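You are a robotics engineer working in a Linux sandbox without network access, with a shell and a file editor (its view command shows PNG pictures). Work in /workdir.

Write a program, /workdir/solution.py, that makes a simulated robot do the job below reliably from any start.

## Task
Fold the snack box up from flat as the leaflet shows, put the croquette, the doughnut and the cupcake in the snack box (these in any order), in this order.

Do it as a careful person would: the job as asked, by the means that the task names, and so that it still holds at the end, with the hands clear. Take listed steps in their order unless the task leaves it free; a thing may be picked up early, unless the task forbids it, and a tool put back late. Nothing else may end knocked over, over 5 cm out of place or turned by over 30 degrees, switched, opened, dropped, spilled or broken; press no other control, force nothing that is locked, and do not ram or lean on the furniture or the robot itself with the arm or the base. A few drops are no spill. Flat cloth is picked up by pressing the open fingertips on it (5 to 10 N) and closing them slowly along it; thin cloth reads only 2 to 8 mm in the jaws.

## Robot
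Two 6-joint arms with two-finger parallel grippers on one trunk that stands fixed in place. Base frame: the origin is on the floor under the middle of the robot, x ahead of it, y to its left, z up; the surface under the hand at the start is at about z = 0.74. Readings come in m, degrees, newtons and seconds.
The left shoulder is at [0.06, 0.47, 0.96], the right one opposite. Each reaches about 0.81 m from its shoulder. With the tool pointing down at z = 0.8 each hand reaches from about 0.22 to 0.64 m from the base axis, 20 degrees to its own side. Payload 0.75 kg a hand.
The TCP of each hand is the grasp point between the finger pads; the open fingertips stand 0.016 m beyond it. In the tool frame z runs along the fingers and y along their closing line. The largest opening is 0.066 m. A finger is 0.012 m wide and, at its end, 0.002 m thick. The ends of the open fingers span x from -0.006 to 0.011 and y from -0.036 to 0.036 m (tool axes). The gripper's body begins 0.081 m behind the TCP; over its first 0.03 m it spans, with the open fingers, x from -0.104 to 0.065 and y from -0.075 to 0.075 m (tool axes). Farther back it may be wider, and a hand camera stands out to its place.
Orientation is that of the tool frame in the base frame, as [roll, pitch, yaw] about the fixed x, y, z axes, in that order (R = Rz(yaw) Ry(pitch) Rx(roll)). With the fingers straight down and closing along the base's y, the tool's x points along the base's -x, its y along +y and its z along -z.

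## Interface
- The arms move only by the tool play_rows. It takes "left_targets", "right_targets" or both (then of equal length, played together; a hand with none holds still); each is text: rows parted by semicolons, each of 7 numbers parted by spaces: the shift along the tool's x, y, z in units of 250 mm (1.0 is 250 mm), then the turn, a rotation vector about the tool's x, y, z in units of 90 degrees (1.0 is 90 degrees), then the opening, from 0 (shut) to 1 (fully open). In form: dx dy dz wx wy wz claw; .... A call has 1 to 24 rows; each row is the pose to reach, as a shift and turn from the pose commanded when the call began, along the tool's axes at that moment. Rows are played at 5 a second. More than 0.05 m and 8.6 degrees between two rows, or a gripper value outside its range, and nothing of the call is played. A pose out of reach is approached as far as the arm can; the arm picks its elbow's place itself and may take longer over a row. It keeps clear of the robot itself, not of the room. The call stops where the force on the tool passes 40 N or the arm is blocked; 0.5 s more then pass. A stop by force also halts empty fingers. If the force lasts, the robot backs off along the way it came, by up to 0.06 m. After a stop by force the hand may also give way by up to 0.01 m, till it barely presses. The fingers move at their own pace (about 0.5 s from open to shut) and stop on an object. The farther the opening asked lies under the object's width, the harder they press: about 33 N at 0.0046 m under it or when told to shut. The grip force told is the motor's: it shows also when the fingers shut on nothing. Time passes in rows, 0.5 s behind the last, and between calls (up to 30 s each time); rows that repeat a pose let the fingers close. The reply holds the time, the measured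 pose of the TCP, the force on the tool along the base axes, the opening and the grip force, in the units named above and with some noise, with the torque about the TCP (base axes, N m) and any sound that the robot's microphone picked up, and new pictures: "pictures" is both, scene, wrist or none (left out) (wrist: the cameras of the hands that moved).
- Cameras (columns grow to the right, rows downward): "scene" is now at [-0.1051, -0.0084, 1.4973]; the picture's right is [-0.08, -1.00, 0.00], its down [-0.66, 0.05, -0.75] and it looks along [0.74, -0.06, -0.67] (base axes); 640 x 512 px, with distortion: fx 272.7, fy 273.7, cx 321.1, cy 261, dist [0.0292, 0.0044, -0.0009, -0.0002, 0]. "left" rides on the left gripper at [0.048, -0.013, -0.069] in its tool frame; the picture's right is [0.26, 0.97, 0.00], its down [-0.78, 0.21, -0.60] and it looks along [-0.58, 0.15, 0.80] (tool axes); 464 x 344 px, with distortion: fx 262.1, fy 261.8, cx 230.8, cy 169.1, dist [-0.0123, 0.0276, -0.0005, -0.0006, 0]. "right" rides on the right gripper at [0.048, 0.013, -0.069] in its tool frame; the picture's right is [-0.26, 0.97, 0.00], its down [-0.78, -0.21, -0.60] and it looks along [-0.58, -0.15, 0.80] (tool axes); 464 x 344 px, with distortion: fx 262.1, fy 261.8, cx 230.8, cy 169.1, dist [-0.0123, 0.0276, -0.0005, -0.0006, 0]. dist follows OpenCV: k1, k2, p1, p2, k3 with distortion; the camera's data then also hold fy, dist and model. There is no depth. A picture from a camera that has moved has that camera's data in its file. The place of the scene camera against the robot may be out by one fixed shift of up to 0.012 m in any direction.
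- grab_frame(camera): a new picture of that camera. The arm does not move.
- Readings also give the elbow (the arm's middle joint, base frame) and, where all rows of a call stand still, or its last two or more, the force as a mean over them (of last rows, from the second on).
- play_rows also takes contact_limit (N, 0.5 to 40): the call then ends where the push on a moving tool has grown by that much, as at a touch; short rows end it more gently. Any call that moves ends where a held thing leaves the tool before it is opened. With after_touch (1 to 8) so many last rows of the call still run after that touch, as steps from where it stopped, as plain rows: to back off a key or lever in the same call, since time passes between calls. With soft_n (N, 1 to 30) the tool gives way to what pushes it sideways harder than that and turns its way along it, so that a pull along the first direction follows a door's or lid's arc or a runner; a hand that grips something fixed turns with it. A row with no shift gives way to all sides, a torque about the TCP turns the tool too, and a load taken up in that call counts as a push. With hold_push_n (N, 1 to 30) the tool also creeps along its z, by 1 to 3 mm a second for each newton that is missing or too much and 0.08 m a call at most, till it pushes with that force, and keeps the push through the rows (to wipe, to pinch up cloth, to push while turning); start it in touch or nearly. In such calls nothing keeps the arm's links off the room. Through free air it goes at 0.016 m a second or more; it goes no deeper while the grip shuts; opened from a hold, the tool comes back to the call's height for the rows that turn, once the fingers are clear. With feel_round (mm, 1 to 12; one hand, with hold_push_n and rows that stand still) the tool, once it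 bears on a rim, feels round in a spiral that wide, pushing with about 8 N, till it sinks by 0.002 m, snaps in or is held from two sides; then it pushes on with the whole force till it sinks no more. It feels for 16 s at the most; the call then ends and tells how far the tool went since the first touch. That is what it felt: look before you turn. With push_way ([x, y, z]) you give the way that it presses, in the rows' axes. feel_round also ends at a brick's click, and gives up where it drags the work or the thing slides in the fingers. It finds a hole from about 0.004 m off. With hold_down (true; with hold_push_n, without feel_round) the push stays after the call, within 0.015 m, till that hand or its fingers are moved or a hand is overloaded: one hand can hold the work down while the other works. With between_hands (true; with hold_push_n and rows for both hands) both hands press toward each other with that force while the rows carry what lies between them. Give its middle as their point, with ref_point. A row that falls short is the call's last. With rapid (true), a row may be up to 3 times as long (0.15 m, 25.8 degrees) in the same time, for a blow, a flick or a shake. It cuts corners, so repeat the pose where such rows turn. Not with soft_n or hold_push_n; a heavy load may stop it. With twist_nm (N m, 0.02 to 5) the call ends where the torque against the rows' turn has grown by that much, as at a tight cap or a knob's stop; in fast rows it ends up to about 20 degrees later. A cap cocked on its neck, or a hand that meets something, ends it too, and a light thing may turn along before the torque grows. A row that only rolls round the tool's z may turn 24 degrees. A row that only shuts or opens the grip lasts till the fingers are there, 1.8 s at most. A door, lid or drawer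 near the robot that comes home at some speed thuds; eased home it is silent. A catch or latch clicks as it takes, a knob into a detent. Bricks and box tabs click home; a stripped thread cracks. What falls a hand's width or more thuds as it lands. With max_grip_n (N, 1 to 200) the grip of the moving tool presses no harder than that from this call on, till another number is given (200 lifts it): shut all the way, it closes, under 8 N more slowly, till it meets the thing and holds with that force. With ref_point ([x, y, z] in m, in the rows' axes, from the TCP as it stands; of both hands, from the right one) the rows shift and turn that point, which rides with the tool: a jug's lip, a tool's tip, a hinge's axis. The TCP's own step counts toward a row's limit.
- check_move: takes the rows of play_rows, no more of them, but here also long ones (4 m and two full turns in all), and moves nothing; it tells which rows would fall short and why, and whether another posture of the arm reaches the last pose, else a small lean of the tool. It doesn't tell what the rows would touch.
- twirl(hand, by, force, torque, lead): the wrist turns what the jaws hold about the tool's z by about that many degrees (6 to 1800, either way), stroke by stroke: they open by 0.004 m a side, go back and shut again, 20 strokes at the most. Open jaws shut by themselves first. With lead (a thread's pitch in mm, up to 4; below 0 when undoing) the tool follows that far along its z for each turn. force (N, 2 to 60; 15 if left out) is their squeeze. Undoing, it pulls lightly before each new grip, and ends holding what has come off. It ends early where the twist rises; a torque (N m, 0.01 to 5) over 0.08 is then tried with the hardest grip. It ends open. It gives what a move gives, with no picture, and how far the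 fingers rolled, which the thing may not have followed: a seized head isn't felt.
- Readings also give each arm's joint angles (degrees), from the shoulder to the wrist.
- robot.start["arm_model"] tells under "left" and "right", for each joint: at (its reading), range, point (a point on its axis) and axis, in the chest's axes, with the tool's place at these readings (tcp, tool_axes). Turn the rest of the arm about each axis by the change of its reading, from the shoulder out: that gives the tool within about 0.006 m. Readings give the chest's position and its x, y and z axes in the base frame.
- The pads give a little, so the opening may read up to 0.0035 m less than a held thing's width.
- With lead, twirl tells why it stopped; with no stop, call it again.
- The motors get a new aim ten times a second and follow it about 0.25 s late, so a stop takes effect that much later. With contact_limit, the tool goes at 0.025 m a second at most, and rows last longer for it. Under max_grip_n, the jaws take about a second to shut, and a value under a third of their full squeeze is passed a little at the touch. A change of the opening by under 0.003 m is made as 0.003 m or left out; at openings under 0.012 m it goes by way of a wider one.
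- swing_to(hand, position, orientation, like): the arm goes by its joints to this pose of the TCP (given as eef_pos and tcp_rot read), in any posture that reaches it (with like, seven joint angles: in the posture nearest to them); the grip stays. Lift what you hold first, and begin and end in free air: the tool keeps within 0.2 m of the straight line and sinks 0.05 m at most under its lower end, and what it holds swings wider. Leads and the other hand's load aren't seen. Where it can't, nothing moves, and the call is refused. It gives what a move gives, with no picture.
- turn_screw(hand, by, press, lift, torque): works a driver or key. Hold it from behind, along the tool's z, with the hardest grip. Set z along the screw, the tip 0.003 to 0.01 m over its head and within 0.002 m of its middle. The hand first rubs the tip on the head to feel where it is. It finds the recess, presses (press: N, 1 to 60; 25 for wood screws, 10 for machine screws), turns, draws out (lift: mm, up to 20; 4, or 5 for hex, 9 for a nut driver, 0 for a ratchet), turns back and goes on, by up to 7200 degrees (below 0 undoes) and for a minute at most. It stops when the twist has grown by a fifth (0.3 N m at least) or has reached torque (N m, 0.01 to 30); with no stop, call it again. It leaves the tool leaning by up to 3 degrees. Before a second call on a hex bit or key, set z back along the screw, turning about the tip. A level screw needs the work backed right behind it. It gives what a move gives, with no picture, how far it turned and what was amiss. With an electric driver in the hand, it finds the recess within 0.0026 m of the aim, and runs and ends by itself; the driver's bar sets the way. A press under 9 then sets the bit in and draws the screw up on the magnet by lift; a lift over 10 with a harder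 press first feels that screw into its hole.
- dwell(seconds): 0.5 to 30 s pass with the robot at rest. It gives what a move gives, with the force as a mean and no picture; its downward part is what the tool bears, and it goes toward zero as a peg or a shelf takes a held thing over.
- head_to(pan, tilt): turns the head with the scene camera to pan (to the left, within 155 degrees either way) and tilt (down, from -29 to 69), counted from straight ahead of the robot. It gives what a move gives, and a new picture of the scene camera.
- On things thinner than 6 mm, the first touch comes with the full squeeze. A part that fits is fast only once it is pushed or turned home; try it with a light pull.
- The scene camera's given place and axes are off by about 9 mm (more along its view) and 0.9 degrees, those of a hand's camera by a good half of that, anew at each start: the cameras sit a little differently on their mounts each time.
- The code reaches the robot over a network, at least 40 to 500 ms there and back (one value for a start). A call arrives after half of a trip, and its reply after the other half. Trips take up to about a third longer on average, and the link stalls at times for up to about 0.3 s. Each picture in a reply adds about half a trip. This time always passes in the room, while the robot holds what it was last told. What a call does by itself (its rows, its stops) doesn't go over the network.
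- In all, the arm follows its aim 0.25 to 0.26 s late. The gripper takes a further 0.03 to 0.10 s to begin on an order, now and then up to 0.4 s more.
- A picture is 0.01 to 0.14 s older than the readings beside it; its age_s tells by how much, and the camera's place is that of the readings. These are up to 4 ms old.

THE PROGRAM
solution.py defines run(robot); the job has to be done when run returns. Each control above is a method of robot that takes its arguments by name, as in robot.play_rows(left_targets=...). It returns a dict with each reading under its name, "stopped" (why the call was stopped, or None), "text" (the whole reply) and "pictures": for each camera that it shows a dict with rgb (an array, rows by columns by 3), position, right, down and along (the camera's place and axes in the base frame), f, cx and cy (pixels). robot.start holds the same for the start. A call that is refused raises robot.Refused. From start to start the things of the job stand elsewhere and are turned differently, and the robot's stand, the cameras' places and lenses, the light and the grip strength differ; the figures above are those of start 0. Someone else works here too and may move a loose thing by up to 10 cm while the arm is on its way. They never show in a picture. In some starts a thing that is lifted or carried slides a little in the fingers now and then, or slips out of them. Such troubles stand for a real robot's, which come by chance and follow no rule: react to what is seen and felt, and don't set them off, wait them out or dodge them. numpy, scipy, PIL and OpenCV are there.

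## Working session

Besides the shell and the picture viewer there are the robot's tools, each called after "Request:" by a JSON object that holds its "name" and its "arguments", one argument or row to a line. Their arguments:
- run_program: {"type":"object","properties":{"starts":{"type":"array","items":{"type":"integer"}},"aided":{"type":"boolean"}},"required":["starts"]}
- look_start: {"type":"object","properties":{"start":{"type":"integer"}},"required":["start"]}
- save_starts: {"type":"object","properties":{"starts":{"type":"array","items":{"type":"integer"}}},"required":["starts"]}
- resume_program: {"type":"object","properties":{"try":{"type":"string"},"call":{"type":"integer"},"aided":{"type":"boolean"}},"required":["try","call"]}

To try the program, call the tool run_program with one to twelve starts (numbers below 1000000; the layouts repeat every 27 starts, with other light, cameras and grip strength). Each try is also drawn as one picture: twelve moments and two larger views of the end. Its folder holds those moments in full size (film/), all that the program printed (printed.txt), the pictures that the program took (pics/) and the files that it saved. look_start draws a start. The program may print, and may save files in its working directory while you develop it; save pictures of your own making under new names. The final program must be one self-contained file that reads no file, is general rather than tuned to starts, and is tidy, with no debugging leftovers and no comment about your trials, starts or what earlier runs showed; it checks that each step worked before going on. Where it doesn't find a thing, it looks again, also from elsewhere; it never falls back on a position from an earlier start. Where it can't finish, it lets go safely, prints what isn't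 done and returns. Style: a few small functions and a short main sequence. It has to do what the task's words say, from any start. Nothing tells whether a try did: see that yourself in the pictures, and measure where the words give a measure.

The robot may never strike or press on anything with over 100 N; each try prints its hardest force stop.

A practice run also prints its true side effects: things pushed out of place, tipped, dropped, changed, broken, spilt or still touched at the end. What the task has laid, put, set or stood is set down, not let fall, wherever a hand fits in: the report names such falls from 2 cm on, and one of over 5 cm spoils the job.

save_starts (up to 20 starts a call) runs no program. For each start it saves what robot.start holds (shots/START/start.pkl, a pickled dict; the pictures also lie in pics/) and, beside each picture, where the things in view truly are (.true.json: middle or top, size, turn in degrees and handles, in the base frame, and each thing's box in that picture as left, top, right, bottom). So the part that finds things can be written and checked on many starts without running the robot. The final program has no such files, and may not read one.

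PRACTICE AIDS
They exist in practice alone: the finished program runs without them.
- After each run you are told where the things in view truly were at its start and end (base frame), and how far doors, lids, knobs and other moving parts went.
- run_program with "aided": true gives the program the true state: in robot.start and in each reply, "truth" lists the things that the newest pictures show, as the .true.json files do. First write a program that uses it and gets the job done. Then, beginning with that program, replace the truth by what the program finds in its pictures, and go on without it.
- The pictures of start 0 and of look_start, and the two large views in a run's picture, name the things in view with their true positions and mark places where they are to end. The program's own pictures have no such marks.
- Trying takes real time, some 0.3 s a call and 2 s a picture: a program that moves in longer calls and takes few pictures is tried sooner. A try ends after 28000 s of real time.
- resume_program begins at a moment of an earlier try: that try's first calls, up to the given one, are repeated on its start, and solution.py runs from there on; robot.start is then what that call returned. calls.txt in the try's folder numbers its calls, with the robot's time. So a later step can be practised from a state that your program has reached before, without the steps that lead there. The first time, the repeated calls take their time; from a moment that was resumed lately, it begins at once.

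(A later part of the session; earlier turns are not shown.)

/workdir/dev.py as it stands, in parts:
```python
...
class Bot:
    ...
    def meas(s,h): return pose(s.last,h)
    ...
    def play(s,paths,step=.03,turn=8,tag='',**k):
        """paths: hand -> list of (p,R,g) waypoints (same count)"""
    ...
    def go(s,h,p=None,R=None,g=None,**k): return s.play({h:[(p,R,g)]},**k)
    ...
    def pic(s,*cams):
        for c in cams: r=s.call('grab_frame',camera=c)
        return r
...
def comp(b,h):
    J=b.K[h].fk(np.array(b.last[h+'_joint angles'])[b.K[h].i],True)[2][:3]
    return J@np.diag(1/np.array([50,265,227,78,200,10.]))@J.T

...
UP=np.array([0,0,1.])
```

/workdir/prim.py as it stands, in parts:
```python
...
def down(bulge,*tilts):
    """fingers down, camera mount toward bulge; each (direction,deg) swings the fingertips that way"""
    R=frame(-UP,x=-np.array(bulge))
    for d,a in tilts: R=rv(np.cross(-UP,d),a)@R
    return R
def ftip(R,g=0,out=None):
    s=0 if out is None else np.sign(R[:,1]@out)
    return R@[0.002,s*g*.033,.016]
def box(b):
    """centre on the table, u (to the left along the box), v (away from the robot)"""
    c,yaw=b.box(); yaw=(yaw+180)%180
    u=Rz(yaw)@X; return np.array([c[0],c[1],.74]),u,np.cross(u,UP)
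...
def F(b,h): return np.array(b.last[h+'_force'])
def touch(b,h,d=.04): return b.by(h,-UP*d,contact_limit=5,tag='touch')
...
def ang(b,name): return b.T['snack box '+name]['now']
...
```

```bash
cd /workdir && ls && cat dev.py && cat prim.py && cat solution.py
```

```text
__pycache__
dev.py
fake.py
fitk.py
last.sh
o.sh
pics
prim.py
runs
shots
solution.py
start0
tools_v.py
v
import numpy as np, pickle, json, re
from scipy.spatial.transform import Rotation as Rot
np.set_printoptions(precision=3,suppress=True,linewidth=200)
HANDS=('left','right')
def unit(v):
    v=np.array(v,float); return v/np.linalg.norm(v)
def rv(axis,deg): return Rot.from_rotvec(unit(axis)*np.radians(deg)).as_matrix()
def Rz(d): return rv([0,0,1],d)
def frame(z,y=None,x=None):
    z=unit(z)
    if y is None: y=np.cross(z,x)
    y=unit(np.array(y,float)-z*np.dot(y,z))
    return np.column_stack([np.cross(y,z),y,z])
def aim(az,el,roll=0):
    """fingers point to azimuth az, el below the horizon; roll 0: jaws level, camera underneath/behind"""
    return Rz(az)@rv([0,1,0],el-90)@np.diag([-1.,1,-1])@Rz(roll)
def pose(r,h):
    return np.array(r[h+'_eef_pos']), Rot.from_euler('xyz',r[h+'_tcp_rot'],degrees=True).as_matrix()
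class Kin:
    def __init__(s,m):
        s.i=[0,1,3,4,5,6]
        s.at=np.array(m['at'])[s.i]; s.pt=np.array(m['point'])[s.i]+[0,0,.96]; s.ax=np.array(m['axis'])[s.i]
        s.rng=np.array(m['range'])[s.i]; s.tcp=np.array(m['tcp'])+[0,0,.96]; s.R=Rot.from_matrix(np.array(m['tool_axes']).T).as_matrix()
    def fk(s,q,jac=False):
        R=np.eye(3); t=np.zeros(3); P=[];A=[]
        for k in range(6):
            p=R@s.pt[k]+t; a=R@s.ax[k]; P.append(p);A.append(a)
            Q=rv(a,q[k]-s.at[k]); R=Q@R; t=Q@(t-p)+p
        p=R@s.tcp+t
        if jac:
            P=np.array(P);A=np.array(A)
            return p,R@s.R,np.vstack([np.cross(A,p-P).T,A.T]),P
        return p,R@s.R
    def ik(s,p,R,q):
        q=np.array(q,float)
        for _ in range(60):
            p1,R1,J,_=s.fk(q,True)
            e=np.r_[p-p1,Rot.from_matrix(R@R1.T).as_rotvec()]
            if np.abs(e).max()<1e-4: break
            d=np.degrees(J.T@np.linalg.solve(J@J.T+1e-4*np.eye(6),e))
            q=np.clip(q+d*min(1,20/np.abs(d).max()),s.rng[:,0],s.rng[:,1])
        return q,np.linalg.norm(e[:3]),np.degrees(np.linalg.norm(e[3:]))
SHORT={'front wall':'F','back wall':'B','left front ear':'lfe','left back ear':'lbe','right front ear':'rfe','right back ear':'rbe','left outer wall':'lo','left wall top':'lt','left inner wall':'li','right outer wall':'ro','right wall top':'rt','right inner wall':'ri'}
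class Bot:
    def __init__(s,robot):
        s.r=robot; s.last=robot.start; s.T={}
        s.cmd={h:pose(robot.start,h) for h in HANDS}; s.g={h:(1 if robot.start[h+'_opening']>.06 else robot.start[h+'_opening']/.066) for h in HANDS}
        s.K={h:Kin(robot.start['arm_model'][h] if 'arm_model' in robot.start else pickle.load(open('/workdir/shots/14/start.pkl','rb'))['arm_model'][h]) for h in HANDS}
        s.log=open('log.txt','w'); s.n=0; s.lax=False; s.rec=[]; s.npic=0; s.both=True; s.take(robot.start,0)
    def p(s,*a): print(*a,file=s.log,flush=True)
    def take(s,r,n=1):
        s.n+=n; s.last={**s.last,**r}
        for t in r.get('truth',[]): s.T[t['name']]=t
        return r
    def box(s):
        b=s.T['snack box']; return np.array(b['centre']),b['yaw']
    def state(s):
        now={t['name']:t for t in s.last.get('truth',[])}
        b=now.get('snack box')
        return (f"box{b['centre']} y{b['yaw']:.0f} t{b['tilt']} " if b else '')+' '.join(f"{v}{now['snack box '+k]['now']:.0f}" for k,v in SHORT.items() if 'snack box '+k in now and abs(now['snack box '+k]['now'])>.5)
    def meas(s,h): return pose(s.last,h)
    def report(s,hs,tag=''):
        r=s.last
        s.p(f"#{s.n} {tag}",*[f"{h[0]}:{(np.array(r[h+'_eef_pos'])*1000).round().astype(int)} e{((s.meas(h)[0]-s.cmd[h][0])*1000).round().astype(int)} F{np.array(r[h+'_force']).round().astype(int)} o{r[h+'_opening']*1000:.0f}" for h in hs],'|',s.state(),(r['stopped'] or '').replace('the force on the tool changed by as much as was asked; the commanded pose now lies on the row\'s line, as far along as the tool got','touch'),*[f'{k}={r[k]}' for k in r if 'sound' in k or 'heard' in k])
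    def call(s,name,**k):
        r=s.take(getattr(s.r,name)(**k))
        if r['pictures']: pickle.dump(r,open(f'pic{s.n:03d}.pkl','wb'))
        return r
    def play(s,paths,step=.03,turn=8,tag='',**k):
        """paths: hand -> list of (p,R,g) waypoints (same count)"""
        hs=list(paths); rows={h:[] for h in hs}; cur={h:(*s.cmd[h],s.g[h]) for h in hs}
        for i in range(len(paths[hs[0]])):
            nxt={}
            for h in hs:
                p,R,g=paths[h][i]
                nxt[h]=(cur[h][0] if p is None else np.array(p,float),cur[h][1] if R is None else R,cur[h][2] if g is None else g)
            W={h:Rot.from_matrix(cur[h][1].T@nxt[h][1]).as_rotvec() for h in hs}
            n=int(max(max(np.linalg.norm(nxt[h][0]-cur[h][0])/step,np.degrees(np.linalg.norm(W[h]))/turn) for h in hs))+1
            for j in range(1,n+1):
                for h in hs:
                    rows[h].append((cur[h][0]+(nxt[h][0]-cur[h][0])*j/n,cur[h][1]@Rot.from_rotvec(W[h]*j/n).as_matrix(),cur[h][2]+(nxt[h][2]-cur[h][2])*j/n))
            cur=nxt
        N=len(rows[hs[0]]); pics=k.pop('pictures',None)
        for a in range(0,N,20):
            arg={}
            for h in hs:
                p0,R0=s.cmd[h]
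                arg[h+'_targets']=';'.join(' '.join('%.5f'%v for v in [*(R0.T@(p-p0)/.25),*(Rot.from_matrix(R0.T@R).as_rotvec()/(np.pi/2)),g]) for p,R,g in rows[h][a:a+20])
            if pics and a+20>=N: arg['pictures']=pics
            off={h:s.meas(h)[0]-s.cmd[h][0] for h in hs}
            r=s.call('play_rows',**arg,**k)
            for h in hs:
                p,R,g=rows[h][a:a+20][-1]; before=s.cmd[h]; s.cmd[h]=(p,R); s.g[h]=g
                if r['stopped']:
                    m=re.search(r'in row (\d+)',r['stopped'])
                    if m and "row's line" in r['stopped']:
                        i=int(m.group(1))-1; seq=[before]+[x[:2] for x in rows[h][a:a+20]]
                        (p0,R0),(p1,R1)=seq[i],seq[i+1]; d=p1-p0
                        t=np.clip((s.meas(h)[0]-p0)@d/max(d@d,1e-9),-2,1)
                        s.cmd[h]=(p0+t*d,R0@Rot.from_rotvec(Rot.from_matrix(R0.T@R1).as_rotvec()*max(t,0)).as_matrix())
                    else: s.cmd[h]=s.meas(h)
            s.rec.append(({h:s.cmd[h] for h in HANDS},{a:v for a,v in r.items() if a not in('pictures','text')},tag,hs)); pickle.dump(s.rec,open('rec.pkl','wb'))
            extra=[l for l in r['text'].split('\n') if not l.startswith(('time','left_','right_','chest','head','left joints','right joints','stopped in','stops so far'))]
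            s.report(HANDS if s.both else hs,tag)
            if extra: s.p('     ',extra)
            if 'out of reach' in r['text'] and not s.lax: raise SystemExit('out of reach')
            if r['stopped']: break
        return r
    def go(s,h,p=None,R=None,g=None,**k): return s.play({h:[(p,R,g)]},**k)
    def by(s,h,d,**k): return s.go(h,s.cmd[h][0]+np.array(d),**k)
    def pic(s,*cams):
        for c in cams: r=s.call('grab_frame',camera=c)
        return r
def tip(R,side=0,g=0): return R@np.array([0.002,side*(g*0.033+0.001),0.016])
def low(R): return 1 if R[2,1]<0 else -1
def boxframe(b,near=None):
    c,yaw=b.box()
    if near is not None: yaw=near+(yaw-near+90)%180-90
    B=Rz(yaw); c=np.array([c[0],c[1],.74])
    return (lambda x,y,z: c+B@np.array([x,y,z])/1000),B,yaw
def hold(b,h,n=12,rows=8):
    b.by(h,[0,0,-.045],contact_limit=5,tag='touch')
    b.play({h:[(None,None,None)]*rows},hold_push_n=n,hold_down=True,push_way=list(b.cmd[h][1].T@[0,0,-1]),tag='hold')
def servo(b,h,p,R=None,n=2,tol=.0015,**k):
    b.go(h,p,R,**k)
    for _ in range(n):
        e=np.array(p)-b.meas(h)[0]
        if np.linalg.norm(e)<tol: break
        b.by(h,e)
SH={'left':np.array([.06,.47,.96]),'right':np.array([.06,-.47,.96])}
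R0=np.array([[0,0,1.],[0,1,0],[-1,0,0]])
def joints(h,p,R):
    """analytic IK, wrist bent down; degrees as the robot reads them; also the spare reach"""
    w=np.array(p)-.2*R[:,2]-SH[h]; a=np.arctan2(w[1],w[0]); r=np.hypot(w[0],w[1]); d=np.linalg.norm(w)
    L1,L2=.3059,.3; dd=min(d,L1+L2-1e-6); e=np.arctan2(w[2],r)
    up=e+np.arccos((L1**2+dd**2-L2**2)/(2*L1*dd)); fo=e-np.arccos((L2**2+dd**2-L1**2)/(2*L2*dd))
    M=(Rz(np.degrees(a))@rv([0,1,0],-np.degrees(fo))).T@R@R0.T
    q6=np.degrees(np.arccos(np.clip(M[0,0],-1,1))); q5=np.degrees(np.arctan2(M[1,0],-M[2,0])); q7=np.degrees(np.arctan2(M[0,1],M[0,2]))
    q2=78.75-np.degrees(up); s=1 if h=='right' else -1
    return np.array([s*np.degrees(a),q2,90-q2-np.degrees(fo),s*q5,q6,s*q7]),L1+L2-d
def J(h,p,R):
    q,m=joints(h,p,R); return f"{q.round().astype(int)} spare{m*1000:.0f}"

def comp(b,h):
    J=b.K[h].fk(np.array(b.last[h+'_joint angles'])[b.K[h].i],True)[2][:3]
    return J@np.diag(1/np.array([50,265,227,78,200,10.]))@J.T

def C_at(b,h,p,R):
    J=b.K[h].fk(joints(h,p,R)[0],True)[2][:3]
    return J@np.diag(1/np.array([50,265,227,78,200,10.]))@J.T
UP=np.array([0,0,1.])
from dev import *
X,Y=np.array([1.,0,0]),np.array([0,1.,0])
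OTHER={'left':'right','right':'left'}; SIDE={'left':1,'right':-1}
def down(bulge,*tilts):
    """fingers down, camera mount toward bulge; each (direction,deg) swings the fingertips that way"""
    R=frame(-UP,x=-np.array(bulge))
    for d,a in tilts: R=rv(np.cross(-UP,d),a)@R
    return R
def ftip(R,g=0,out=None):
    s=0 if out is None else np.sign(R[:,1]@out)
    return R@[0.002,s*g*.033,.016]
def box(b):
    """centre on the table, u (to the left along the box), v (away from the robot)"""
    c,yaw=b.box(); yaw=(yaw+180)%180
    u=Rz(yaw)@X; return np.array([c[0],c[1],.74]),u,np.cross(u,UP)
def two(b,h,path,**k):
    return b.play({h:path,OTHER[h]:[(None,None,None)]*len(path)},**k)
def F(b,h): return np.array(b.last[h+'_force'])
def touch(b,h,d=.04): return b.by(h,-UP*d,contact_limit=5,tag='touch')
def press(b,h,n,side=np.zeros(3)):
    for _ in range(3):
        e=-n*UP+side+F(b,h)
        if np.linalg.norm(e)<3.5: break
        two(b,h,[(b.cmd[h][0]+.8*comp(b,h)@e,None,None)]*2,tag='press',step=.008)
def relax(b,h,d=np.zeros(3)):
    p=b.meas(h)[0]; b.play({h:[(p,None,None),(p+d,None,None)]},tag='relax')
def hook(b,h,n,N,L,rise,out):
    """fingertip on the table outside an edge; returns the tip pose at the edge"""
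    e=np.cross(UP,n); p0=b.meas(h)[0]
    two(b,h,[(p0+n*.016+comp(b,h)@(3*n-2*UP),None,None)],step=.008,tag='slide')
    p0=None
    for i in range(30):
        f=F(b,h); p=b.meas(h)[0]; C=comp(b,h)
        if p0 is None and -f@n>N-3: p0=p
        dz=0 if p0 is None else p[2]-p0[2]
        th=np.arcsin(np.clip(dz/L,0,.95)); a=n*np.cos(th)-UP*np.sin(th); t=n*np.sin(th)+UP*np.cos(th)
        print(f"dz{dz*1e3:.1f} N{-f@a:.0f} Fz{f[2]:.1f} Fe{f@e:.0f} H{F(b,OTHER[h]).round()} {b.state()}",file=out,flush=True)
        if i>8 and p0 is None: raise SystemExit('no edge')
        if dz>rise or (p0 is not None and -f@a<N*.3): break
        d=.7*C@(np.clip(N+f@a,-4,6)*a+.4*(f@e)*e)
        d+=t*(.005 if p0 is not None else 0)+(.5*(f[2]-5)*C@UP if p0 is None else 0)
        two(b,h,[(b.cmd[h][0]+d,None,None)]*2,tag='up')
    return p0 if p0 is not None else b.meas(h)[0]
def servo2(b,h,p,n=3,tol=.0015,**k):
    for _ in range(n):
        e=p-b.meas(h)[0]
        if np.linalg.norm(e)<tol: break
        two(b,h,[(b.cmd[h][0]+e,None,None)]*2,tag='servo',**k)

def ang(b,name): return b.T['snack box '+name]['now']
def hook2(b,h,n,N,L,rise,name,H=22,share=.6,up=.005):
    """both fingertips have just touched down"""
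    o=OTHER[h]; e=np.cross(UP,n); s=''; h0=b.meas(o)[0]; CH=comp(b,o)
    def step(d,P): return b.play({h:[(b.cmd[h][0]+d,None,None)]*2,o:[(h0+CH@(-H*UP-P*n),None,None)]*2},step=.008,tag='hook')
    step(np.zeros(3),0)
    step(n*.016+comp(b,h)@(3*n-2*UP),3)
    for i in range(5):
        f=F(b,h)
        if -f@n>N-3 and abs(f@e)<3: break
        step(.8*comp(b,h)@(np.clip(N+f@n,-4,9)*n+(f@e)*e+(f[2]-5)*UP),share*N)
    else: return b.meas(h)[0],False,'no edge'
    p0=b.meas(h)[0]; ok=False
    for i in range(20):
        f=F(b,h); p=b.meas(h)[0]; dz=p[2]-p0[2]
        th=np.arcsin(np.clip(dz/L,0,.95)); a=n*np.cos(th)-UP*np.sin(th); t=n*np.sin(th)+UP*np.cos(th)
        s+=f" [{dz*1e3:.1f} {L*1e3*np.sin(np.radians(ang(b,name)))-dz*1e3:+.1f} N{-f@a:.0f} e{f@e:.0f} z{f[2]:.0f}]"
        if -f@a<N*.3 or f[2]<-12: break
        if dz>rise: ok=True; break
        step(.7*comp(b,h)@(np.clip(N+f@a,-4,6)*a+.6*(f@e)*e)+t*up,share*N)
    return p0,ok,s+f" holder{((b.meas(o)[0]-h0)*1e3).round()}{F(b,o).round()}"
import sys; sys.path.insert(0,'/workdir')
from prim import *
def trial(b,s,out,tilt,lean,N):
    c,u,v=box(b); o=s*v; n=-o
    RH=aim(70,63,0); R=down(u,(n,tilt),(-u,lean))
    b.play({'left':[(None,None,None),(c+o*.127+u*.01+UP*.07-ftip(R,1,o),R,1),(c+o*.127+u*.01+UP*.02-ftip(R,1,o),R,1)],
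            'right':[(c-u*.1+UP*.1-ftip(RH),RH,0),(c-u*.1+UP*.1-ftip(RH),RH,0),(c-u*.01+n*.03+UP*.03-ftip(RH),RH,0)]})
    touch(b,'right'); touch(b,'left')
    p0,ok,t=hook2(b,'left',n,N,.0484,.0125,'front wall' if s<0 else 'back wall')
    print(s,tilt,lean,N,ok,t,((box(b)[0]-c)*1e3).round()[:2],file=out,flush=True)
    b.play({'left':[(b.meas('left')[0]+o*.01,None,None),(p0+o*.02+UP*.05+u*.06,None,None)],'right':[(b.meas('right')[0],None,None),(b.meas('right')[0]+UP*.05-u*.06,None,None)]},step=.02)
def run(robot):
    b=Bot(robot); b.both=True; out=open('out.txt','w')
    b.play({'left':[([.3,.3,.95],down(Y),1)],'right':[([.33,-.2,.95],aim(70,65,0),0)]})
    b.pic('scene')
    for tilt,lean,N in [(8,0,18),(14,0,18),(8,8,14)]:
        trial(b,-1,out,tilt,lean,N); trial(b,1,out,tilt,lean+8,N)
```

```bash
cd /workdir && ls runs runs/019* runs/019*/film v shots/6 shots/6/pics start0/pics 2>/dev/null | head -150; cat tools_v.py; cat fake.py
```

```text
runs:
003_start0
004_start6
005_start6
006_start6
007_start6
008_start6
009_start6
010_start14
011_start14
012_start14
013_start14
014_start14
015_start14
016_start14
017_start14
018_start14
019_start14
020_start6
021_start6
022_start6
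023_start6
024_start6
025_start6
026_start6

runs/019_start14:
calls.txt
film
film.png
log.txt
out.txt
pic002.pkl
pic024.pkl
pics
printed.txt
rec.pkl
solution.py

runs/019_start14/film:
00_0s.png
01_3s.png
02_3s.png
03_8s.png
04_14s.png
05_19s.png
06_19s.png
07_24s.png
08_29s.png
09_32s.png
10_32s.png
11_32s.png

shots/6:
pics
start.pkl

shots/6/pics:
000_left.json
000_left.png
000_left.true.json
000_right.json
000_right.png
000_right.true.json
000_scene.json
000_scene.png
000_scene.true.json

start0/pics:
000_left.json
000_left.png
000_right.json
000_right.png
000_scene.json
000_scene.png

v:
a.png
b.png
import cv2, numpy as np, sys
def montage(files, cols, out, crop=None, scale=1, labels=None):
    ims=[]
    for i,f in enumerate(files):
        im=cv2.imread(f) if isinstance(f,str) else f
        if crop: im=im[crop[1]:crop[3],crop[0]:crop[2]]
        im=cv2.resize(im,None,fx=scale,fy=scale,interpolation=cv2.INTER_CUBIC if scale>=1 else cv2.INTER_AREA)
        if labels: cv2.putText(im,str(labels[i]),(3,14),0,0.5,(0,255,255),1)
        ims.append(im)
    h=max(i.shape[0] for i in ims); w=max(i.shape[1] for i in ims)
    rows=(len(ims)+cols-1)//cols
    M=np.zeros((rows*h,cols*w,3),np.uint8)
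    for i,im in enumerate(ims):
        M[(i//cols)*h:(i//cols)*h+im.shape[0],(i%cols)*w:(i%cols)*w+im.shape[1]]=im
    cv2.imwrite(out,M)
def project(pic,P):
    P=np.asarray(P,float)-np.array(pic['position']); z=P@np.array(pic['along'])
    x=P@np.array(pic['right'])/z; y=P@np.array(pic['down'])/z
    k1,k2,p1,p2,k3=pic['dist']; r=x*x+y*y; s=1+r*(k1+r*(k2+r*k3))
    u=pic['f']*(x*s+2*p1*x*y+p2*(r+2*x*x))+pic['cx']; v=pic['fy']*(y*s+p1*(r+2*y*y)+2*p2*x*y)+pic['cy']
    return np.where(z>0,u,-1e3),np.where(z>0,v,-1e3)
def topview(pic,x0=.05,x1=.9,y0=-.6,y1=.6,res=.003,z=.741):
    X,Y=np.meshgrid(np.arange(x1,x0,-res),np.arange(y1,y0,-res),indexing='ij')
    u,v=project(pic,np.dstack([X,Y,np.full_like(X,z)]))
    return cv2.remap(np.ascontiguousarray(pic['rgb'][...,::-1]),u.astype('f4'),v.astype('f4'),cv2.INTER_LINEAR)
import sys,os,runpy,copy
sys.path.insert(0,'/workdir')
from dev import *
class Fake:
    class Refused(Exception): pass
    def __init__(s,n):
        s.start=pickle.load(open(f'/workdir/shots/{n}/start.pkl','rb'))
        T={}
        for c in ['scene','left','right']:
            for t in json.load(open(f'/workdir/shots/{n}/pics/000_{c}.true.json'))['things']: T[t['name']]=t
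        s.start['truth']=list(T.values()); s.P={h:pose(s.start,h) for h in HANDS}; s.g={h:1 for h in HANDS}; s.n=0; s.warn=set()
    def reply(s,stopped=None):
        r={k:v for k,v in s.start.items() if k!='arm_model'}; r['stopped']=stopped; r['text']='time'; r['pictures']={}; s.n+=1
        for h in HANDS:
            p,R=s.P[h]; r[h+'_eef_pos']=list(p); r[h+'_tcp_rot']=list(Rot.from_matrix(R).as_euler('xyz',degrees=True)); r[h+'_opening']=s.g[h]*.066
            r[h+'_joint angles']=list(np.insert(joints(h,p,R)[0],2,0))
        return r
    def play_rows(s,left_targets=None,right_targets=None,contact_limit=None,**k):
        stopped=None
        for h,t in (('left',left_targets),('right',right_targets)):
            if not t: continue
            p0,R0=s.P[h]; rows=np.array([r.split() for r in t.split(';')],float); assert len(rows)<=24
            for i,r in enumerate(rows):
                p,R=p0+R0@r[:3]*.25,R0@Rot.from_rotvec(r[3:6]*np.pi/2).as_matrix(); s.g[h]=r[6]
                z=(p+tip(R,low(R),r[6]))[2]
                if z<.741: 
                    p=p+[0,0,.741-z]
                    if contact_limit: stopped=f"stopped in row {i+1} row's line"
                s.P[h]=(p,R); q,m=joints(h,p,R)
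                if (m<.005 or q[4]<10 or q[4]>122 or abs(q[5])>172 or q[1]>69 or abs(q[3])>150) and (s.n//12,h) not in s.warn: s.warn.add((s.n//12,h)); print('call',s.n+1,h,J(h,p,R))
                if stopped: break
        return s.reply(stopped)
    def swing_to(s,hand,position,orientation,like=None):
        s.P[hand]=(np.array(position),Rot.from_euler('xyz',orientation,degrees=True).as_matrix()); return s.reply()
    def __getattr__(s,n): return lambda **k: s.reply()
os.makedirs('/tmp/fake',exist_ok=True); os.chdir('/tmp/fake')
runpy.run_path('/workdir/solution.py')['run'](Fake(int(sys.argv[1]))); print('fake ok')
```

View /workdir/start0/pics/000_scene.png

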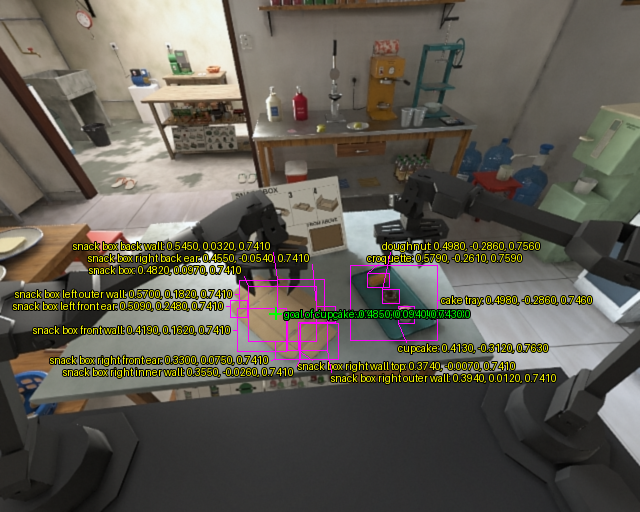

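View /workdir/runs/019_start14/film.png

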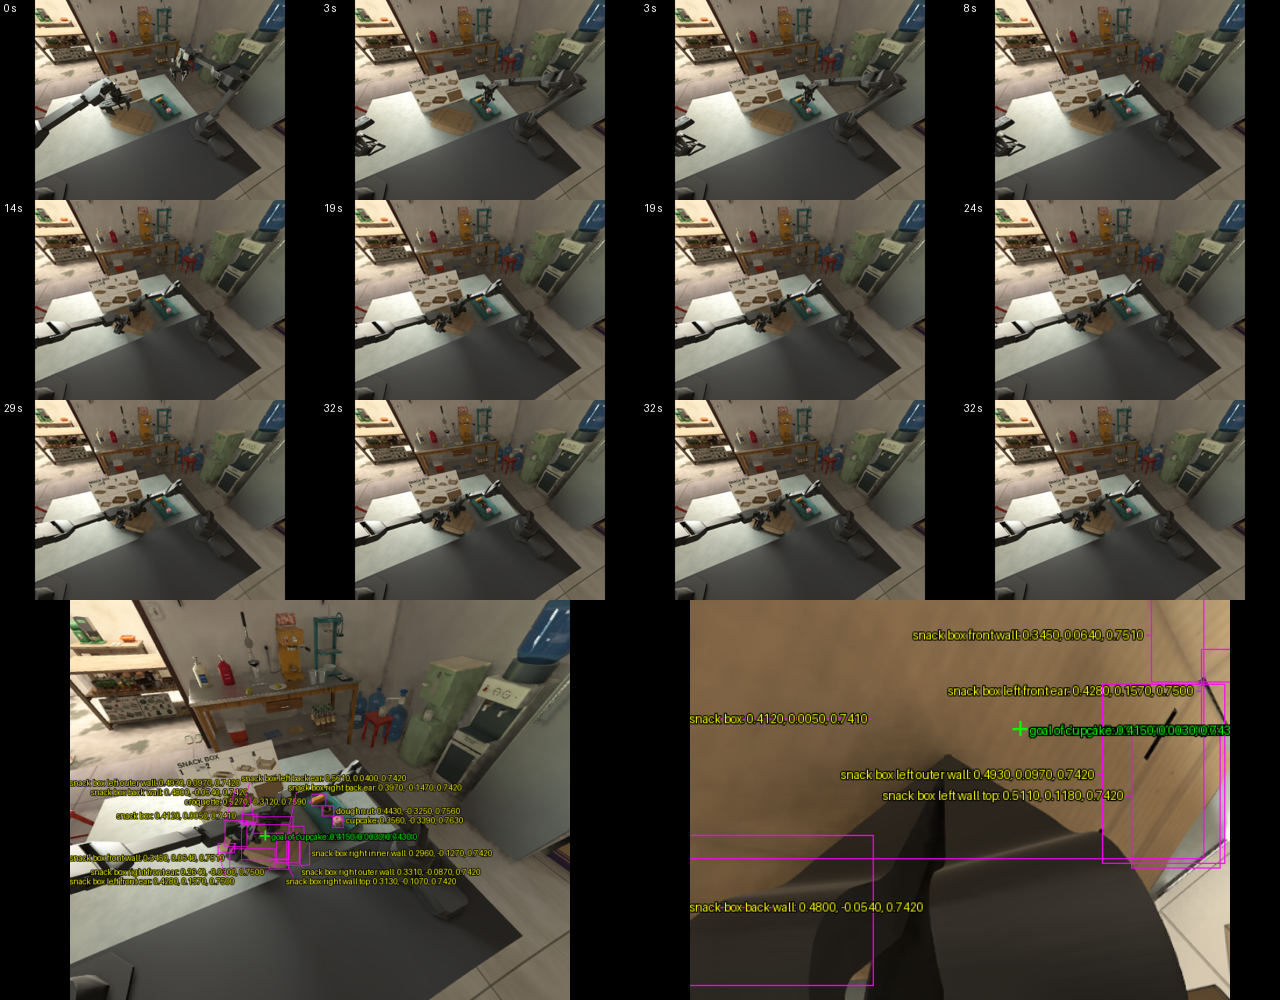

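```bash
cd /workdir && cat runs/019_start14/solution.py; cat runs/019_start14/out.txt; cat shots/6/pics/000_scene.true.json | head -c 5000
```

```text
import sys; sys.path.insert(0,'/workdir')
from dev import *
def ang(b,n='front wall'): return b.T['snack box '+n]['now']
def run(robot):
    b=Bot(robot); b.both=True; out=open('out.txt','w')
    b.play({'left':[([.25,.35,.98],aim(-50,70),1)],'right':[([.33,-.25,.95],aim(60,60),0)]})
    b.pic('scene')
    W,B,yaw=boxframe(b,-135)
    RH=aim(100,60,90)
    b.go('right',W(10,15,30)-tip(RH),RH); b.by('right',[0,0,-.045],contact_limit=5,tag='touch')
    for el,N in [(84,18),(62,18)]:
        W,B,yaw=boxframe(b,-135)
        R=aim(yaw+90,el,-90); side=low(R)
        b.play({'left':[(W(0,-135,60)-tip(R,side,1),R,1),(W(0,-127,20)-tip(R,side,1),R,1)]})
        b.by('left',[0,0,-.035],contact_limit=5,tag=f'touch el{el}')
        n=B@[0,1,0]; C=comp(b,'left'); CH=comp(b,'right'); h0=b.meas('right')[0]
        b.play({'left':[(None,None,None)]*2,'right':[(h0+CH@(-28*UP),None,None)]*2},tag='press')
        h0=b.meas('right')[0]; H=h0+CH@(-28*UP-4*n)
        b.play({'left':[(b.meas('left')[0]+n*.018+C@(-2*UP),None,None)],'right':[(H,None,None)]},tag='slide',step=.008)
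        p0=b.meas('left')[0]; print('el',el,file=out)
        for i in range(22):
            F=np.array(b.last['left_force']); p=b.meas('left')[0]
            print(f"dz{(p-p0)[2]*1e3:.1f} dn{(p-p0)@n*1e3:.1f} a{ang(b):.1f} edge{48.4*np.sin(np.radians(ang(b))):.1f} N{-F@n:.0f} Fz{F[2]:.1f} H{b.last['right_force'][2]:.0f} t{b.T['snack box']['tilt']}",file=out,flush=True)
            if -F@n<5 and i>1: break
            b.play({'left':[(b.cmd['left'][0]+UP*.004+n*np.clip((N+F@n)*.0006,-.002,.004),None,None)]*2,'right':[(H,None,None)]*2},tag='up')
        b.play({'left':[(b.meas('left')[0]-n*.03,None,None)],'right':[(h0,None,None)]},tag='off')
        print('after',ang(b),file=out,flush=True)
        if ang(b)>8: break
    b.pic('scene')
el 84
dz0.0 dn0.0 a-0.0 edge-0.0 N15 Fz7.9 H33 t0
dz-0.2 dn0.1 a-0.0 edge-0.0 N13 Fz2.3 H33 t0
dz0.0 dn0.3 a0.5 edge0.4 N14 Fz1.1 H33 t0
dz2.0 dn0.5 a3.1 edge2.6 N15 Fz0.1 H32 t0
dz4.3 dn0.7 a6.1 edge5.1 N17 Fz0.4 H32 t0
dz5.7 dn1.2 a8.1 edge6.8 N16 Fz-1.0 H33 t0
dz7.3 dn1.5 a10.2 edge8.6 N17 Fz-2.8 H32 t0
dz8.7 dn1.6 a11.6 edge9.7 N15 Fz-3.7 H33 t0
dz10.6 dn2.1 a14.2 edge11.9 N15 Fz-3.6 H32 t0
dz13.0 dn3.0 a17.4 edge14.5 N14 Fz-4.1 H31 t0
dz16.0 dn4.2 a21.5 edge17.7 N15 Fz-2.8 H31 t0
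dz19.5 dn5.6 a25.8 edge21.1 N16 Fz-2.0 H30 t0
dz22.4 dn7.1 a29.7 edge24.0 N14 Fz-2.1 H31 t0
dz30.4 dn12.4 a41.0 edge31.8 N13 Fz1.2 H32 t0
dz42.9 dn27.2 a22.2 edge18.3 N0 Fz-1.6 H31 t0
after 22.2
{"time_s": 0.0, "things": [{"name": "snack box", "centre": [0.392, 0.104, 0.741], "size": [0.196, 0.133, 0.003], "yaw": -93.0, "tilt": 0, "foot_top_z": [0.74, 0.743], "box": [237, 285, 304, 324]}, {"name": "croquette", "centre": [0.49, -0.304, 0.759], "size": [0.078, 0.036, 0.03], "yaw": -103.0, "tilt": 0, "foot_top_z": [0.744, 0.774], "box": [381, 260, 405, 272]}, {"name": "snack box inside", "top": [0.396, 0.104, 0.743], "size": [0.152, 0.106], "yaw": -93.0}, {"name": "doughnut", "centre": [0.407, -0.285, 0.756], "size": [0.057, 0.054, 0.024], "yaw": -103.0, "tilt": 0, "foot_top_z": [0.744, 0.768], "box": [384, 279, 402, 295]}, {"name": "cupcake", "centre": [0.321, -0.265, 0.763], "size": [0.048, 0.048, 0.039], "yaw": -103.0, "tilt": 0, "foot_top_z": [0.744, 0.783], "box": [387, 299, 404, 318]}, {"name": "cake tray", "centre": [0.407, -0.285, 0.746], "size": [0.18, 0.3, 0.013], "yaw": -103.0, "tilt": 0, "foot_top_z": [0.74, 0.753], "box": [363, 251, 426, 334]}, {"name": "snack box right front ear", "centre": [0.295, -0.015, 0.741], "handles": [[0.298, -0.04, 0.741]], "moves": "turns", "axis": [-1.0, 0.06, 0.0], "pivot": [0.295, 0.015, 0.741], "now": 0.0, "shut_open": [90.0, 0.0], "box": [302, 321, 323, 335]}, {"name": "snack box front wall", "centre": [0.301, 0.109, 0.741], "moves": "turns", "axis": [0.06, 1.0, 0.0], "pivot": [0.325, 0.108, 0.741], "now": 0.0, "shut_open": [90.0, 0.0], "box": [235, 321, 303, 339]}, {"name": "snack box right outer wall", "centre": [0.384, -0.018, 0.741], "moves": "turns", "axis": [-1.0, 0.06, 0.0], "pivot": [0.386, 0.006, 0.741], "now": 0.0, "shut_open":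 [90.0, 0.0], "box": [304, 284, 320, 322]}, {"name": "snack box right wall top", "centre": [0.383, -0.046, 0.741], "moves": "turns", "axis": [-1.0, 0.06, 0.0], "pivot": [0.383, -0.042, 0.741], "now": 0.0, "shut_open": [90.0, 0.0], "box": [318, 285, 322, 320]}, {"name": "snack box right inner wall", "centre": [0.381, -0.073, 0.741], "handles": [[0.38, -0.088, 0.741]], "moves": "turns", "axis": [-1.0, 0.06, 0.0], "pivot": [0.382, -0.049, 0.741], "now": 0.0, "shut_open": [90.0, 0.0], "box": [320, 285, 338, 320]}, {"name": "snack box right back ear", "centre": [0.473, -0.025, 0.741], "handles": [[0.468, -0.05, 0.741]], "moves": "turns", "axis": [-1.0, 0.06, 0.0], "pivot": [0.477, 0.004, 0.741], "now": 0.0, "shut_open": [90.0, 0.0], "box": [302, 274, 321, 284]}, {"name": "snack box left front ear", "centre": [0.31, 0.233, 0.741], "handles": [[0.316, 0.258, 0.741]], "moves": "turns", "axis": [1.0, -0.06, 0.0], "pivot": [0.306, 0.204, 0.741], "now": 0.0, "shut_open": [90.0, 0.0], "box": [214, 324, 237, 339]}, {"name": "snack box back wall", "centre": [0.482, 0.098, 0.741], "moves": "turns", "axis": [-0.06, -1.0, 0.0], "pivot": [0.458, 0.1, 0.741], "now": 0.0, "shut_open": [90.0, 0.0], "box": [244, 274, 303, 287]}, {"name": "snack box left outer wall", "centre": [0.399, 0.226, 0.741], "moves": "turns", "axis": [1.0, -0.06, 0.0], "pivot": [0.398, 0.202, 0.741], "now": 0.0, "shut_open": [90.0, 0.0], "box": [220, 287, 243, 325]}, {"name": "snack box left wall top", "centre": [0.401, 0.254, 0.741], "moves": "turns", "axis": [1.0, -0.06, 0.0], "pivot": [0.401, 0.25, 0.741], "now": 0.0, "shut_open": [90.0, 0.0], "box": [218, 288, 228, 323]}]}
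```

```bash
cd /workdir
cat > solution.py <<'E'
import sys; sys.path.insert(0,'/workdir')
from prim import *
def run(robot):
    b=Bot(robot); b.both=False; out=open('out.txt','w'); h='left'
    b.play({'left':[([.3,.3,.95],down(Y),1)],'right':[([.33,-.25,.95],down(-Y),0)]})
    b.pic('scene')
    c,u,v=box(b); o=-v; n=-o; e=np.cross(UP,n)
    Rt=lambda t: down(u,(n,t))
    R=Rt(9)
    b.play({h:[(c+o*.127+UP*.07-ftip(R,1,o),R,1),(c+o*.127+UP*.02-ftip(R,1,o),R,1)]})
    b.pic(h)
    touch(b,h)
    def rep(tag):
        p,R=b.meas(h); t=np.degrees(np.arcsin(R[:,2]@n)); c1=box(b)[0]
        a=p+ftip(R,b.last[h+'_opening']/.066,o); i=p+ftip(R,b.last[h+'_opening']/.066,n)
        print(tag,f"t{t:.1f} out({(a-c1)@o*1e3:.1f},{(a-c1)[2]*1e3:.1f}) in({(i-c1)@o*1e3:.1f},{(i-c1)[2]*1e3:.1f}) Fn{F(b,h)@n:.0f} Fe{F(b,h)@e:.0f} Fz{F(b,h)[2]:.0f} T{np.array(b.last[h+'_wrist_torque'])@e:.2f} o{b.last[h+'_opening']*1e3:.1f} g{b.last[h+'_grip_force']:.0f} box{(c1-c)@n*1e3:.0f} a{ang(b,'front wall'):.1f}",file=out,flush=True)
    rep('touch')
    goal=b.meas(h)[0]+n*.018
    b.go(h,goal+comp(b,h)@(3*n-2*UP),step=.008); rep('slide')
    for _ in range(2):
        d=goal-b.meas(h)[0]; d[2]=0
        b.play({h:[(b.cmd[h][0]+d,None,None)]*2}); rep('servo')
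    A=b.meas(h)[0]+ftip(b.meas(h)[1],1,o)+comp(b,h)@(-14*UP)
    for t in [9,7,5,4,3,2,1,0,-1,-2,-3,-4,-5,-6]:
        R=Rt(t); b.play({h:[(A-ftip(R,1,o),R,1)]*2}); rep(f'{t}')
        if t in(9,-6): b.pic(h)
    for t in [-4,-2,0,2,4,6]:
        R=Rt(t); b.play({h:[(A-ftip(R,1,o),R,1)]*2}); rep(f'{t}')
E
python3 fake.py 6
```

```text
fake ok
```

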